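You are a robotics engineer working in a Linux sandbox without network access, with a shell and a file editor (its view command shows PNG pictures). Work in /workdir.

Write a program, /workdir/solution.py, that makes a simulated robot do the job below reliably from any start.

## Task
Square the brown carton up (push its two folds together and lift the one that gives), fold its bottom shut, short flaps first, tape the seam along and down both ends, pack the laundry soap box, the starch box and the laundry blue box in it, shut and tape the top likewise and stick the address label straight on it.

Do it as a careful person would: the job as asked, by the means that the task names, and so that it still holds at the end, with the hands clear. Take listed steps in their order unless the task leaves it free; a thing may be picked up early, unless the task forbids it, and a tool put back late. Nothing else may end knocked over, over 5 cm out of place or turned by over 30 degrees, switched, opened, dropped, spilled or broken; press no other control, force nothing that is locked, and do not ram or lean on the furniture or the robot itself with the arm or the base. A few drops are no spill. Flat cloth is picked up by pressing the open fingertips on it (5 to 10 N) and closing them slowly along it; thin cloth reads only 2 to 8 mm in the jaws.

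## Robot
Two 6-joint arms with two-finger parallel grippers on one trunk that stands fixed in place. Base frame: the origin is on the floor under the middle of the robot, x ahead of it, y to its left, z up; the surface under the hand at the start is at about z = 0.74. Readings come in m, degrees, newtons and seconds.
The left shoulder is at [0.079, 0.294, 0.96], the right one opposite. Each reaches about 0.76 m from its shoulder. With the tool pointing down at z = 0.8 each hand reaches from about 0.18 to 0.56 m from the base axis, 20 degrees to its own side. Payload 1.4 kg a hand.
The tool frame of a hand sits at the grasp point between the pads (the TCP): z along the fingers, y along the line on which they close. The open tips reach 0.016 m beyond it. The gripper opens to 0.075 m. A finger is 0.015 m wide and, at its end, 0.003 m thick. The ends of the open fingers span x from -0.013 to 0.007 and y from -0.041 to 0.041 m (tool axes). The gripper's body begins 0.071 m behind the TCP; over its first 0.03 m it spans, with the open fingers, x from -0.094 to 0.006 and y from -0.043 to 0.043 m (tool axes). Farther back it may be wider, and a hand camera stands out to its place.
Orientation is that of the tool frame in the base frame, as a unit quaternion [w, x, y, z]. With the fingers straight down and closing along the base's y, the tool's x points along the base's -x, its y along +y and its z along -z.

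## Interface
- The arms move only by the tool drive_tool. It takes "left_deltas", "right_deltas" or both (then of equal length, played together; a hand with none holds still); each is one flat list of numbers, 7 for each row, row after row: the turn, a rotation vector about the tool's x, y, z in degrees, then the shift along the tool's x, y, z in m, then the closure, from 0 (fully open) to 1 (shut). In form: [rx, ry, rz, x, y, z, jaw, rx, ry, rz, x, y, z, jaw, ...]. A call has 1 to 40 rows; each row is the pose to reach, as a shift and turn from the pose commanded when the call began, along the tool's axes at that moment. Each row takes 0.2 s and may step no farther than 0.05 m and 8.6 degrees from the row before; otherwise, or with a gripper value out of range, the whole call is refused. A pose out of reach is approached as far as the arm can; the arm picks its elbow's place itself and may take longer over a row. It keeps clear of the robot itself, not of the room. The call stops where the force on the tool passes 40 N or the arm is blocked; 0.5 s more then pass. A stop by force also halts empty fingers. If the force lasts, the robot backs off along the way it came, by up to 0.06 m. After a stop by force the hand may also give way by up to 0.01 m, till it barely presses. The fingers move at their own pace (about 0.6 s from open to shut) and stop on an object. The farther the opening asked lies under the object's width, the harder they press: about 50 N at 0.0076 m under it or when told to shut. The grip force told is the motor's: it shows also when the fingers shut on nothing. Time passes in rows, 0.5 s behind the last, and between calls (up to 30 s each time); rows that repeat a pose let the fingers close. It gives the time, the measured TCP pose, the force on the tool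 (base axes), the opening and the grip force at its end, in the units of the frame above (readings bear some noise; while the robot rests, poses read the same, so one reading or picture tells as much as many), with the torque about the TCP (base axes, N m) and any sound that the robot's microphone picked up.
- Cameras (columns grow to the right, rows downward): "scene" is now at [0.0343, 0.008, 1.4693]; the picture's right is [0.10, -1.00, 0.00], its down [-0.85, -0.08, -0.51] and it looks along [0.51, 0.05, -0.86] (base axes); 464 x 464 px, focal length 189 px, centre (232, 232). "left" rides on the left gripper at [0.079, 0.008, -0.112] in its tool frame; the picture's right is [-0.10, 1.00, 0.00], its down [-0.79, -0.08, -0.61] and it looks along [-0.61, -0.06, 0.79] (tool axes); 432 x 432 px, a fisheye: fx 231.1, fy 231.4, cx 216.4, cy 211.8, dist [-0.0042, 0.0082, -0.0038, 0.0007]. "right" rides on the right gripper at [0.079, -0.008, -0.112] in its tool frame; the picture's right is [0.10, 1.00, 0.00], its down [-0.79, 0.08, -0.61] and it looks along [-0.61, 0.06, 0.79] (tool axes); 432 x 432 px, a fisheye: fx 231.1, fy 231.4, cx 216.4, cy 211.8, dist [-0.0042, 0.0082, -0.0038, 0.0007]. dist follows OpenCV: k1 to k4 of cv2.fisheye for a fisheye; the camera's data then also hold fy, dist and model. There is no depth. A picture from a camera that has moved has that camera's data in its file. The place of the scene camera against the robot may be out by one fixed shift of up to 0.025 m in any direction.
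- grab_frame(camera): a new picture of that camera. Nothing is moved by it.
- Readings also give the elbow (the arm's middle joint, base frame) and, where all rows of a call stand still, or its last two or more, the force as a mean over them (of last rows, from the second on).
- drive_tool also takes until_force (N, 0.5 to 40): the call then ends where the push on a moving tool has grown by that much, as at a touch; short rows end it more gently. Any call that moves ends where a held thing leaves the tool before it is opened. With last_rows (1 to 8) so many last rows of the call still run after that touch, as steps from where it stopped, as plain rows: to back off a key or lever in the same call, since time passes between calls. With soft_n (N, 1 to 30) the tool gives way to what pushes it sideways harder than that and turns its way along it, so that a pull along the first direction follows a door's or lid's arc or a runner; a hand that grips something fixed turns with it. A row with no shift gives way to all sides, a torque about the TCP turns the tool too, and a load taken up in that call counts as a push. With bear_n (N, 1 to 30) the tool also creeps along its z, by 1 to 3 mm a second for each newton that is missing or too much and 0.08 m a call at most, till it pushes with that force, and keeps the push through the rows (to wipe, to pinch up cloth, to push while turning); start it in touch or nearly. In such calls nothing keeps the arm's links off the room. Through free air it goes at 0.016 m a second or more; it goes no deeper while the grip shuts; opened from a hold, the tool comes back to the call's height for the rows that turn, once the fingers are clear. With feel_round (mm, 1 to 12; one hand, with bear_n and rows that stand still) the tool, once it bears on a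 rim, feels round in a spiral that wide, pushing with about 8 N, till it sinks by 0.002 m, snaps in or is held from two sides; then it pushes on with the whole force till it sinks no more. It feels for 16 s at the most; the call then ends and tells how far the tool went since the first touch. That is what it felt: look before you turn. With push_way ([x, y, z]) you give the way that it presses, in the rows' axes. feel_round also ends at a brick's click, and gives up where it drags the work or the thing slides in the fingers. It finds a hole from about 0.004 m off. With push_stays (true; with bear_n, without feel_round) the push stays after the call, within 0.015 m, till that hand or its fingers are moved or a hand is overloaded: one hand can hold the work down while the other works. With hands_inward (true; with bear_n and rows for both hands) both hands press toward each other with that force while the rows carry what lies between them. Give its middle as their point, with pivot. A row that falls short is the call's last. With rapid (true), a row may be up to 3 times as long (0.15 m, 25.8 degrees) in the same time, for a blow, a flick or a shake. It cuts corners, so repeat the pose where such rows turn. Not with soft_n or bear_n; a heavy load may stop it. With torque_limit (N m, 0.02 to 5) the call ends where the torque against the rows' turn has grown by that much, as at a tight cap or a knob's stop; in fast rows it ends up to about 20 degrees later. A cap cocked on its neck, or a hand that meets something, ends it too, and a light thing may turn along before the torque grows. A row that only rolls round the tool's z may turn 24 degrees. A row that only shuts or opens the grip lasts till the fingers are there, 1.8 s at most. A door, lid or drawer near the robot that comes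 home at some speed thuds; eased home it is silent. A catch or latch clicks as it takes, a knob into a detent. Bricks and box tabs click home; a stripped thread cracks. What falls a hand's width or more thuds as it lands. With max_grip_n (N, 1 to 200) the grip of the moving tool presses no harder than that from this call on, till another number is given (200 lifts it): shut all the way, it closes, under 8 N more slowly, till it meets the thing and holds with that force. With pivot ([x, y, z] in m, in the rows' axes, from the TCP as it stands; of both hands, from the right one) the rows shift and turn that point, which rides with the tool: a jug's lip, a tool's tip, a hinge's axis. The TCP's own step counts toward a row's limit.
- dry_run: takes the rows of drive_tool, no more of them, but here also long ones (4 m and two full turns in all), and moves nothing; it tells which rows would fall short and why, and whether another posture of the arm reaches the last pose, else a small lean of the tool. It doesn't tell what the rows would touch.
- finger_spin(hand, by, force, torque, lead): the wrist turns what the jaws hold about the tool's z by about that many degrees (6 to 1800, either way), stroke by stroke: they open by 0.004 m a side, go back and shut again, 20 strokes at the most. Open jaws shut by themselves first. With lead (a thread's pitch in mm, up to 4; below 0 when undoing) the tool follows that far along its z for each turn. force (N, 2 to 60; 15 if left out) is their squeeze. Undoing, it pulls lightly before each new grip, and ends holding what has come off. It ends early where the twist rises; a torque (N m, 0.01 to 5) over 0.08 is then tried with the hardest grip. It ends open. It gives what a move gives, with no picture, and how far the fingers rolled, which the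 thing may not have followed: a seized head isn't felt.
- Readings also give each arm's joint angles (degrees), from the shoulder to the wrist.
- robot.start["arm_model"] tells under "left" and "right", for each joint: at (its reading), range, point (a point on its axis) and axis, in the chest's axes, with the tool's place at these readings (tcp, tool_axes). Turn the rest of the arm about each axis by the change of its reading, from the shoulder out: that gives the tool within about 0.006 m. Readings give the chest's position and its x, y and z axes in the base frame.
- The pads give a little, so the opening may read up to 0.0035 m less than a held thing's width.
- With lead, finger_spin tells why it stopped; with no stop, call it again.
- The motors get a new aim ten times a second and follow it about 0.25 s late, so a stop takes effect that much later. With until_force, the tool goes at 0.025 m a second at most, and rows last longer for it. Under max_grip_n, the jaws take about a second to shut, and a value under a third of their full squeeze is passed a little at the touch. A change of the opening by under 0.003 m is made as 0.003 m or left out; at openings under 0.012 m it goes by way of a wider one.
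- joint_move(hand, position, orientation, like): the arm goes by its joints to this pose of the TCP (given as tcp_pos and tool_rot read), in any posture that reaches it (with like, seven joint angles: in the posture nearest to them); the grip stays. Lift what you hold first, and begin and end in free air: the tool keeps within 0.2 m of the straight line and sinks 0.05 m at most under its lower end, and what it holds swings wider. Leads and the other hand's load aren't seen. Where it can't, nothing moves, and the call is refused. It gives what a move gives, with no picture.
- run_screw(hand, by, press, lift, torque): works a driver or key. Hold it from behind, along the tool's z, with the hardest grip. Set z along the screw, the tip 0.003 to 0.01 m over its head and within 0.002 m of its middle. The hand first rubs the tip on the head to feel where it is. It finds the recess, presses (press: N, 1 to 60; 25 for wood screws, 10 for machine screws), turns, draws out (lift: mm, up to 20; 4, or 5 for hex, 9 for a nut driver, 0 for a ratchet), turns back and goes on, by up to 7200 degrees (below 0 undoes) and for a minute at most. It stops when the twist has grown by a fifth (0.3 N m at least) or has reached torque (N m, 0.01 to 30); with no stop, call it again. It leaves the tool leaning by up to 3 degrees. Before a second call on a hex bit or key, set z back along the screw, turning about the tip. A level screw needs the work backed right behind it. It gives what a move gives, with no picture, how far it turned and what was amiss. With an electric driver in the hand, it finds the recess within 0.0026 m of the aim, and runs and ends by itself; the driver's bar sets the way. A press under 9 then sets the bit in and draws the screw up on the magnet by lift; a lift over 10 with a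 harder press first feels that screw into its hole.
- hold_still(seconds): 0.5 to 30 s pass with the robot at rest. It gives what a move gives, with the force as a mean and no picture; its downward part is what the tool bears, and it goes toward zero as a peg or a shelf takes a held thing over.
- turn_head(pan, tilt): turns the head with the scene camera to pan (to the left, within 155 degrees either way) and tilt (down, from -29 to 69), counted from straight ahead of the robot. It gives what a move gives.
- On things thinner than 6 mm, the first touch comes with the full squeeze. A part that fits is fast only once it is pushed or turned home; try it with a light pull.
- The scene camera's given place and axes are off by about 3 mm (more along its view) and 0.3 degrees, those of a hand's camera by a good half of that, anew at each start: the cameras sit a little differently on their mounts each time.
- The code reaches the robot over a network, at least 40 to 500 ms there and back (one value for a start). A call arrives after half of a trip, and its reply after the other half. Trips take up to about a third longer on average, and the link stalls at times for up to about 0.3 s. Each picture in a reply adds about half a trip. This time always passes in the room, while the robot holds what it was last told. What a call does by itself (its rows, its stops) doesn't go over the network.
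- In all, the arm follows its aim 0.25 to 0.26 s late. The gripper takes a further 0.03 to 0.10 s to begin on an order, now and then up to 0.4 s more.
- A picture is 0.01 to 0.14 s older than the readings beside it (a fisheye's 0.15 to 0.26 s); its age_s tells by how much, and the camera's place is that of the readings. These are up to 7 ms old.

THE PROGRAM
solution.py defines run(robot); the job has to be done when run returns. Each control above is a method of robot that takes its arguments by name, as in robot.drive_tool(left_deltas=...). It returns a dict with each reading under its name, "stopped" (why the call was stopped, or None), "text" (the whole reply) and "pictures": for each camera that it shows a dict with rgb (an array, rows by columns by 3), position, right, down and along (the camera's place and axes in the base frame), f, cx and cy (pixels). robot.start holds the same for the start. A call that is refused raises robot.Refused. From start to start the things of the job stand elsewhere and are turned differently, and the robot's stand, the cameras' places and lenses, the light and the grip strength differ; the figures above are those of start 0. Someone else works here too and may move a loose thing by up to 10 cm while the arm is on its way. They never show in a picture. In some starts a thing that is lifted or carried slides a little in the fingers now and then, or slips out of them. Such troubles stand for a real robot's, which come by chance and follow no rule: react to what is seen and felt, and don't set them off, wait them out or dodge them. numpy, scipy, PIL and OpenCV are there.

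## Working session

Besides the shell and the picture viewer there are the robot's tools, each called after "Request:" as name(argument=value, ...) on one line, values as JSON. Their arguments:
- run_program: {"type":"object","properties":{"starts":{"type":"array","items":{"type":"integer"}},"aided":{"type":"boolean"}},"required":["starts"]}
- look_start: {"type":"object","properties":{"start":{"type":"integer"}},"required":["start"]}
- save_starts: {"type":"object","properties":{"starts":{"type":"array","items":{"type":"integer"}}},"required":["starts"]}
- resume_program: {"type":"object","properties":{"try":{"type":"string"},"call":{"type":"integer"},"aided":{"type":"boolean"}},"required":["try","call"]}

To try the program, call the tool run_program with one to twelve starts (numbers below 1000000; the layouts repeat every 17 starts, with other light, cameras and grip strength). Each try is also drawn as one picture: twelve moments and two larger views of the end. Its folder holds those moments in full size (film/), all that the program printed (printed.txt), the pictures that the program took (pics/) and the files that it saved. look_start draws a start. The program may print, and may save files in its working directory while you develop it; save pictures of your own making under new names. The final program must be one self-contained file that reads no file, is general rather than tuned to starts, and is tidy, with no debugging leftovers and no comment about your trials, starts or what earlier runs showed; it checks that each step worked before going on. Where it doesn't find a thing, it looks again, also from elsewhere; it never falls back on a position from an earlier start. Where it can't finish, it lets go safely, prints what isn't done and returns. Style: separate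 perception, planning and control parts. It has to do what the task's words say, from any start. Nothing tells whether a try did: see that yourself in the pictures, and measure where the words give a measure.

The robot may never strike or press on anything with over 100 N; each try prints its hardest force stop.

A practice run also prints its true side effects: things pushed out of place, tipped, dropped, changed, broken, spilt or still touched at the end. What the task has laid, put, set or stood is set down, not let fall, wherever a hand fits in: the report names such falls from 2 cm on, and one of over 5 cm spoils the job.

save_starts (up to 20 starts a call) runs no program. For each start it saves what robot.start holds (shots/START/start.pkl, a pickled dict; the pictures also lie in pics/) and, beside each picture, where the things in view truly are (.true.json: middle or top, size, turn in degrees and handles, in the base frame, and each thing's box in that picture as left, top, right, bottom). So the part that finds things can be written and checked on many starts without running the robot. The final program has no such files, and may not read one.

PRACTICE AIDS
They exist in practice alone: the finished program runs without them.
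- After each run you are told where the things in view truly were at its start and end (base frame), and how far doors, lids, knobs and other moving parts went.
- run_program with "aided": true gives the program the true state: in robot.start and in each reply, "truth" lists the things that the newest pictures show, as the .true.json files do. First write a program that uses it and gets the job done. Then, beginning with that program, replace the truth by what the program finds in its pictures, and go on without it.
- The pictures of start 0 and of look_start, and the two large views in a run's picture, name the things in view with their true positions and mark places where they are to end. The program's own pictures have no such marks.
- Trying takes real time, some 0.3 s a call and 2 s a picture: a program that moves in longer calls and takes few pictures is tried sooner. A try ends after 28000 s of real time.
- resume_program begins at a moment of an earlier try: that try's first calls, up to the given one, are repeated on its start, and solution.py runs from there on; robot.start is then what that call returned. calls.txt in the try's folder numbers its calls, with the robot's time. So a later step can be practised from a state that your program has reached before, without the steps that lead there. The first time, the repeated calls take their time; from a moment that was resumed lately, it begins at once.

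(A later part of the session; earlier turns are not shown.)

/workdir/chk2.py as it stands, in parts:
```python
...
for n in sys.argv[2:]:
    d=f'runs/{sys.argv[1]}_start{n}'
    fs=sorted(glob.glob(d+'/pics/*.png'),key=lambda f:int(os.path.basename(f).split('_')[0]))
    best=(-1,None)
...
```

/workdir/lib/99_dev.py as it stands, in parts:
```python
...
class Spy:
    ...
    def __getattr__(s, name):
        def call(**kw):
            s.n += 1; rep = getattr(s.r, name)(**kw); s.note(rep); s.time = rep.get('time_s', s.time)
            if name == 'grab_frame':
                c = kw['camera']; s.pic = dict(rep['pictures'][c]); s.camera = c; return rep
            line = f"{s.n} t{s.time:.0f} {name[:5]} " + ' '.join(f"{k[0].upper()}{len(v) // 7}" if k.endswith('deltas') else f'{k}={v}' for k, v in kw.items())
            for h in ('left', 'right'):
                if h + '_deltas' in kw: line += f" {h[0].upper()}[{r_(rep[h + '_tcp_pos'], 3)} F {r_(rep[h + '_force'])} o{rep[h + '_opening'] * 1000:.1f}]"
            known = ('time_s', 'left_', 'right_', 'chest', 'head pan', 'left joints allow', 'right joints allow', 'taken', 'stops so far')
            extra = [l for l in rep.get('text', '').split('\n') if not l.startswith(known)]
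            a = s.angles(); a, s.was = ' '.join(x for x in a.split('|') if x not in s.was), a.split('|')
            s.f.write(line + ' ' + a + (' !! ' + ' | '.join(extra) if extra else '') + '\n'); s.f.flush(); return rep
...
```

View /workdir/v/m1.png

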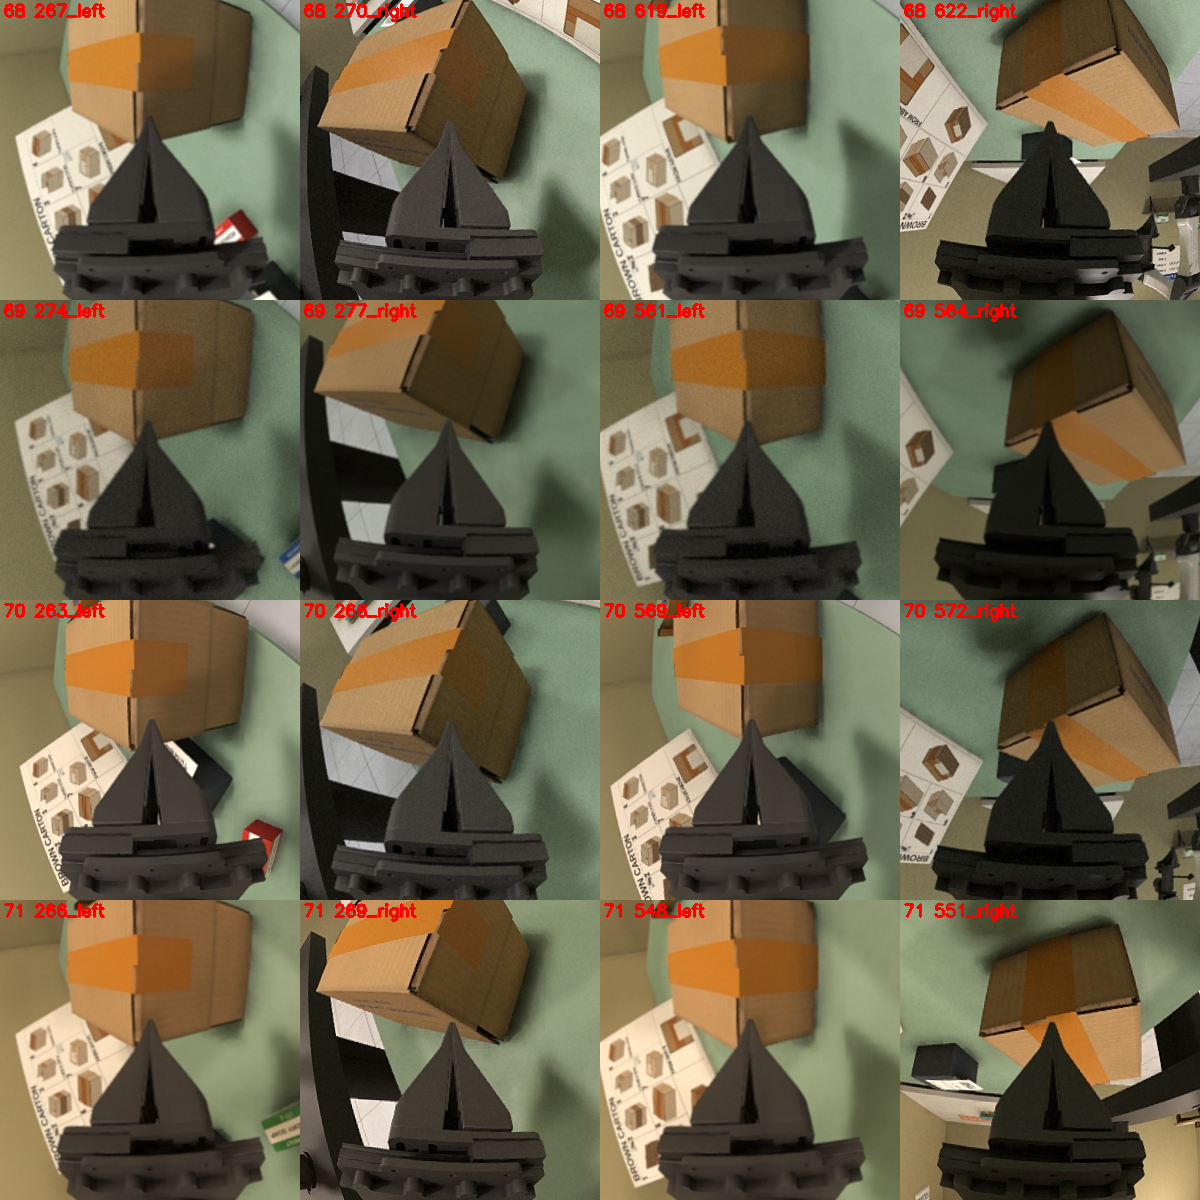

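View /workdir/v/m2.png

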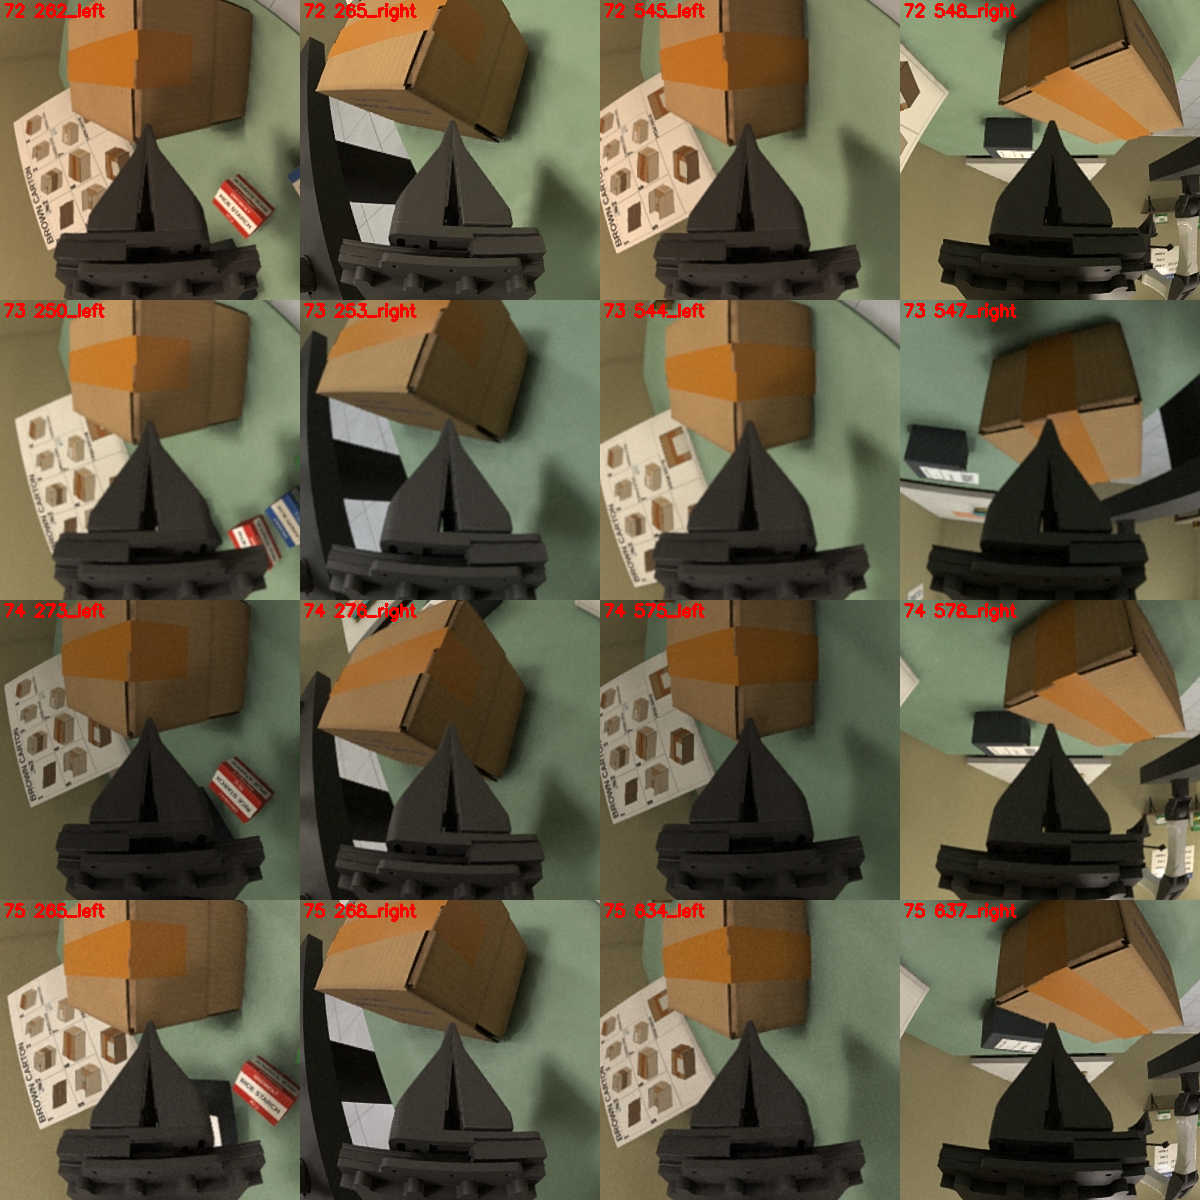

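View /workdir/v/m3.png

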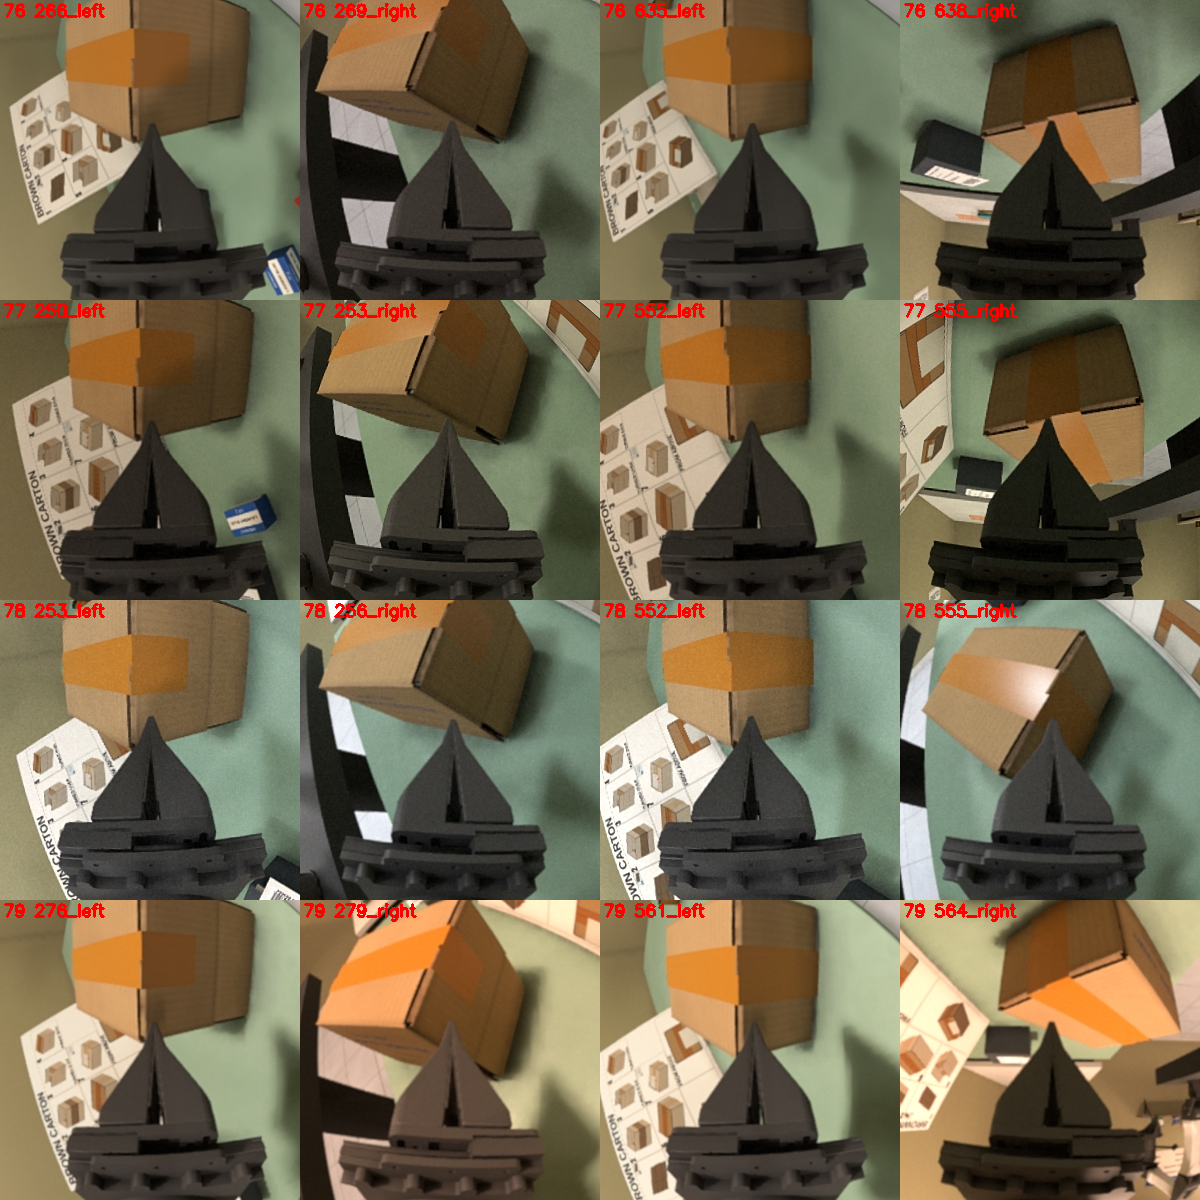

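View /workdir/v/in.png

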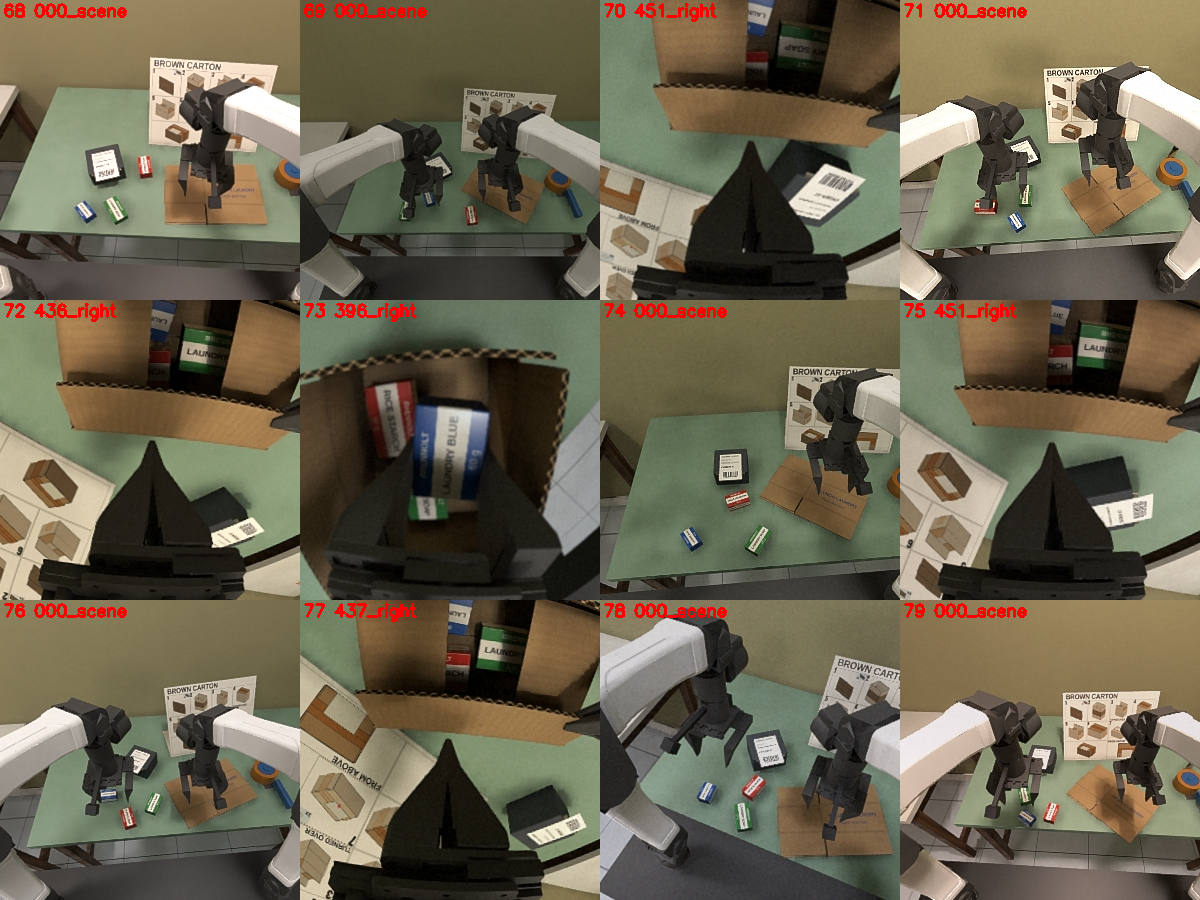

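View /workdir/v/lab.png

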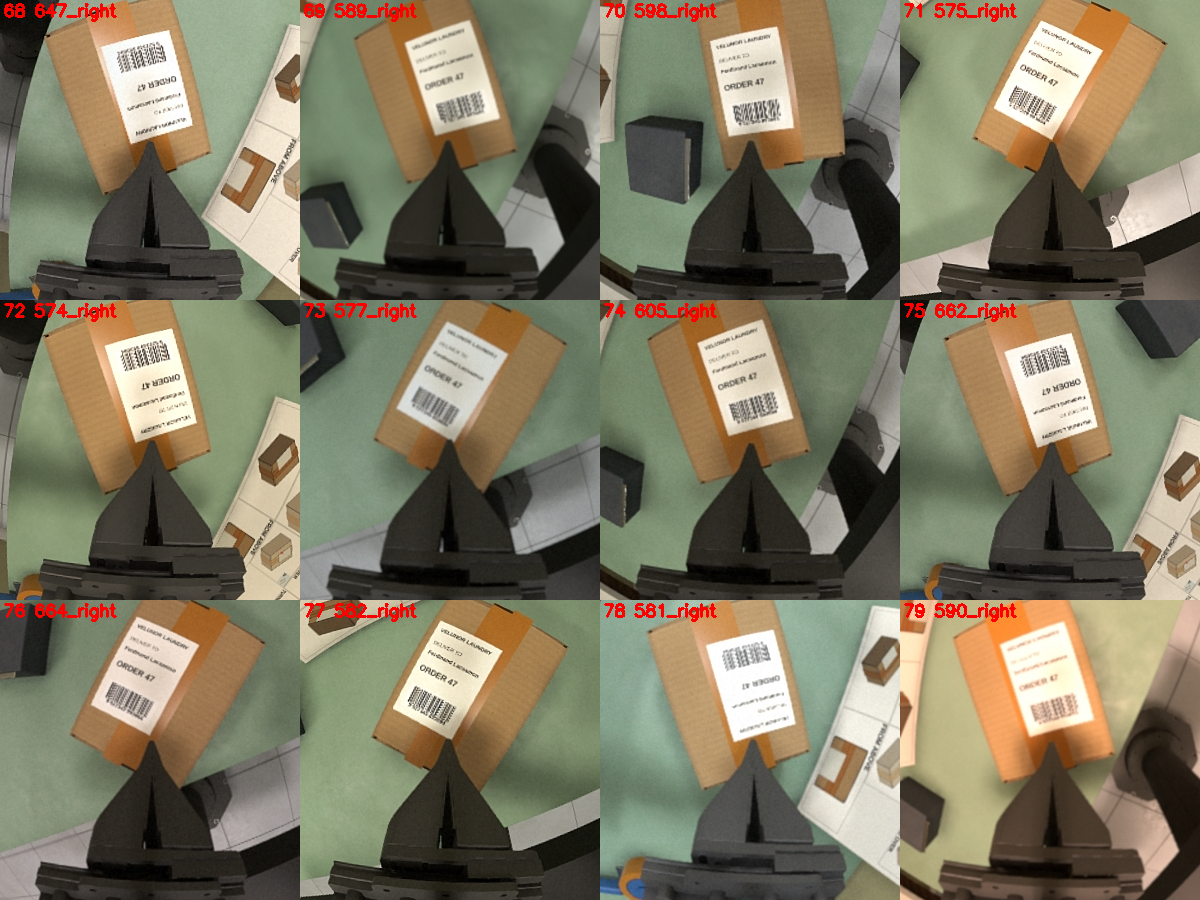

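```bash
cd /workdir; cat > chk3.py <<'EOF'
#!/usr/bin/env python3
"""chk3.py RUN n...: the right camera's look after each release inside the carton (last one) and the last scene view with the top open"""
import sys,glob,os,cv2,numpy as np,json
S=int(os.environ.get('S',300)); ims=[]
for n in sys.argv[2:]:
    d=f'runs/{sys.argv[1]}_start{n}'
    fs=sorted(glob.glob(d+'/pics/*.png'),key=lambda f:int(os.path.basename(f).split('_')[0]))
    best=(-1,None)
    for f in fs[len(fs)//2:]:
        if 'scene' in f: continue
        im=cv2.imread(f); h=cv2.cvtColor(im,cv2.COLOR_BGR2HSV).astype(int)
        brown=((h[...,0]>7)&(h[...,0]<26)&(h[...,1]>80)&(h[...,2]>25)).astype(np.uint8)
        brown=cv2.morphologyEx(brown,cv2.MORPH_OPEN,np.ones((5,5),np.uint8))
        k,lab,st,_=cv2.connectedComponentsWithStats(brown)
        if k<2: continue
        i=1+np.argmax(st[1:,4]); 
        if st[i,4]<12000: continue
        m=np.zeros(brown.shape,np.uint8); cv2.fillConvexPoly(m,cv2.convexHull(np.argwhere(lab==i)[:,::-1].astype(np.int32)),1); m=m>0
        red=(((h[...,0]<5)|(h[...,0]>172))&(h[...,1]>150)&(h[...,2]>40)&m).sum()
        blue=((h[...,0]>98)&(h[...,0]<125)&(h[...,1]>110)&(h[...,2]>35)&m).sum()
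        green=((h[...,0]>44)&(h[...,0]<85)&(h[...,1]>135)&(h[...,2]>25)&m).sum()
        s=min(red,blue,green)
        if s>60 or s>best[0]: best=(min(s,61),f)
    f=best[1]
    im=cv2.resize(cv2.imread(f)[0:340,46:386],(S,S)); cv2.putText(im,f'{n} '+os.path.basename(f)[:-4],(3,16),0,0.55,(0,0,255),2); ims.append(im)
while len(ims)%4: ims.append(ims[0]*0)
cv2.imwrite('v/in.png',np.vstack([np.hstack(ims[i:i+4]) for i in range(0,len(ims),4)]))
EOF
python3 chk3.py 110 68 69 71 73 74 76 78 79
```

```text
(no output)
```

View /workdir/v/in.png

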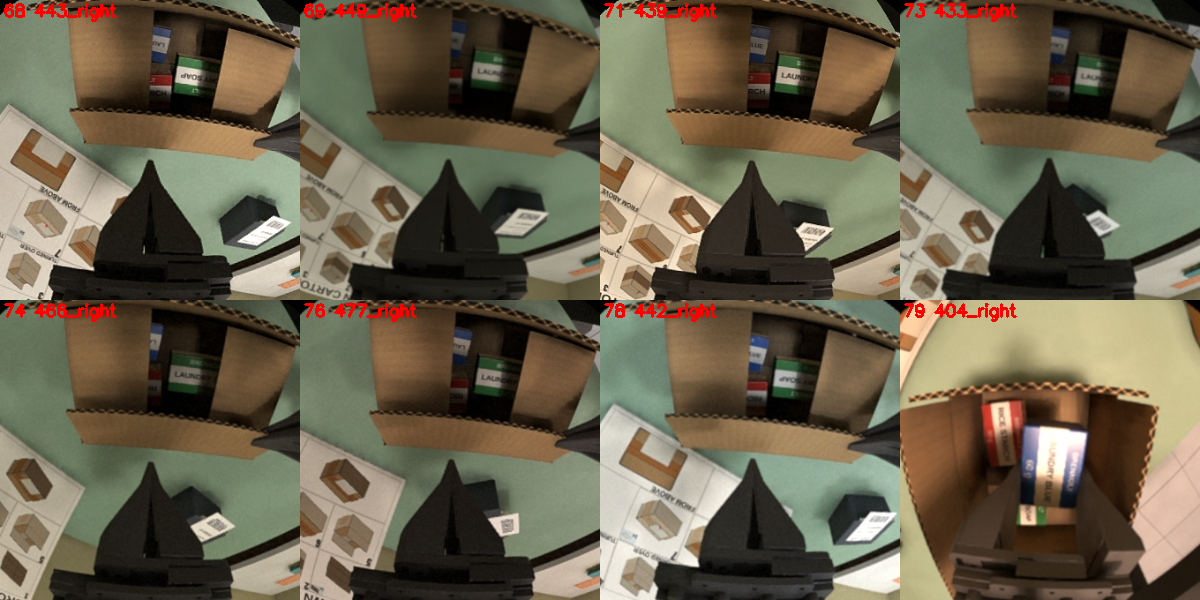

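```bash
cd /workdir; ls runs/110_start68; head -3 runs/110_start68/calls.txt; for n in 68 71 74 75 76 78; do echo $n $(grep hold_still runs/110_start$n/calls.txt | awk '{printf "%s(%ds) ", $1, $2}'); done; cat pm.py; grep -n "def wait" -A4 lib/60_control.py; grep -n "\.wait(" lib/*.py
```

```text
calls.txt
film
film.png
pics
printed.txt
solution.py
1 2.6 s drive_tool
2 6.0 s drive_tool
3 7.3 s turn_head
68 41(65s) 126(238s) 428(788s) 443(816s)
71 16(25s) 59(100s)
74 68(137s) 294(537s)
75 58(102s) 437(870s) 472(951s)
76 57(90s) 339(625s) 356(665s) 461(876s)
78 48(103s) 288(558s)
#!/usr/bin/env python3
"""pm.py RUN n[:x,y,w] ...: montage of a clean run's pics (by index in pics/)"""
import sys,glob,os,cv2,numpy as np
d=glob.glob(f'/workdir/runs/{sys.argv[1]}')[0]; S=int(os.environ.get('S',320)); C=int(os.environ.get('C',4)); ims=[]
for a in sys.argv[2:]:
    n,_,c=a.partition(':'); f=glob.glob(f'{d}/pics/{int(n):03d}_*.png')[0]; im=cv2.imread(f)
    if c: x,y,w=map(int,c.split(',')); im=im[y:y+w,x:x+w]
    im=cv2.resize(im,(S,S),interpolation=cv2.INTER_AREA if im.shape[0]>S else cv2.INTER_CUBIC); cv2.putText(im,os.path.basename(f)[:-4],(3,16),0,0.55,(0,0,255),2); ims.append(im)
while len(ims)%C: ims.append(ims[0]*0)
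cv2.imwrite('/workdir/v/m.png',np.vstack([np.hstack(ims[i:i+C]) for i in range(0,len(ims),C)]))
42:    def wait(self, seconds):
43-        self.call("hold_still", seconds=seconds)
44-
45-    def play(self, rows, **options):
46-        """Plays rows {arm: [(commanded pose, opening), ...]}, and keeps track of where the command has got to."""
lib/70_job.py:120:        self.hands.wait(1)
lib/70_job.py:354:        hands.wait(3)
```

```bash
cd /workdir; cat > slips.py <<'EOF'
#!/usr/bin/env python3
"""slips.py RUN n...: the last picture before each recovery and the first after it"""
import sys,glob,os,cv2,numpy as np
S=200; ims=[]
for n in sys.argv[2:]:
    d=f'runs/{sys.argv[1]}_start{n}'; calls=[l.split() for l in open(d+'/calls.txt')]
    fs=sorted(glob.glob(d+'/pics/*.png'),key=lambda f:int(os.path.basename(f).split('_')[0]))[3:]
    grabs=[i for i,c in enumerate(calls) if c[3]=='grab_frame']
    if len(fs)!=len(grabs): print(n,len(fs),len(grabs))
    for i,c in enumerate(calls):
        if c[3]=='hold_still' and float(c[1])-float(calls[i-1][1])<3.2:
            k=np.searchsorted(grabs,i)
            for f in fs[k-1:k+1]:
                im=cv2.imread(f); im=im[110:380,100:370] if 'scene' in f else im[20:360,46:386]
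                im=cv2.resize(im,(S,S),interpolation=cv2.INTER_AREA); cv2.putText(im,f'{n} c{c[0]} '+os.path.basename(f)[:-4],(3,14),0,0.5,(0,0,255),2); ims.append(im)
while len(ims)%6: ims.append(ims[0]*0)
cv2.imwrite('v/m.png',np.vstack([np.hstack(ims[i:i+6]) for i in range(0,len(ims),6)]))
EOF
python3 slips.py 110 68 71 74 75 76 78
```

```text
(no output)
```

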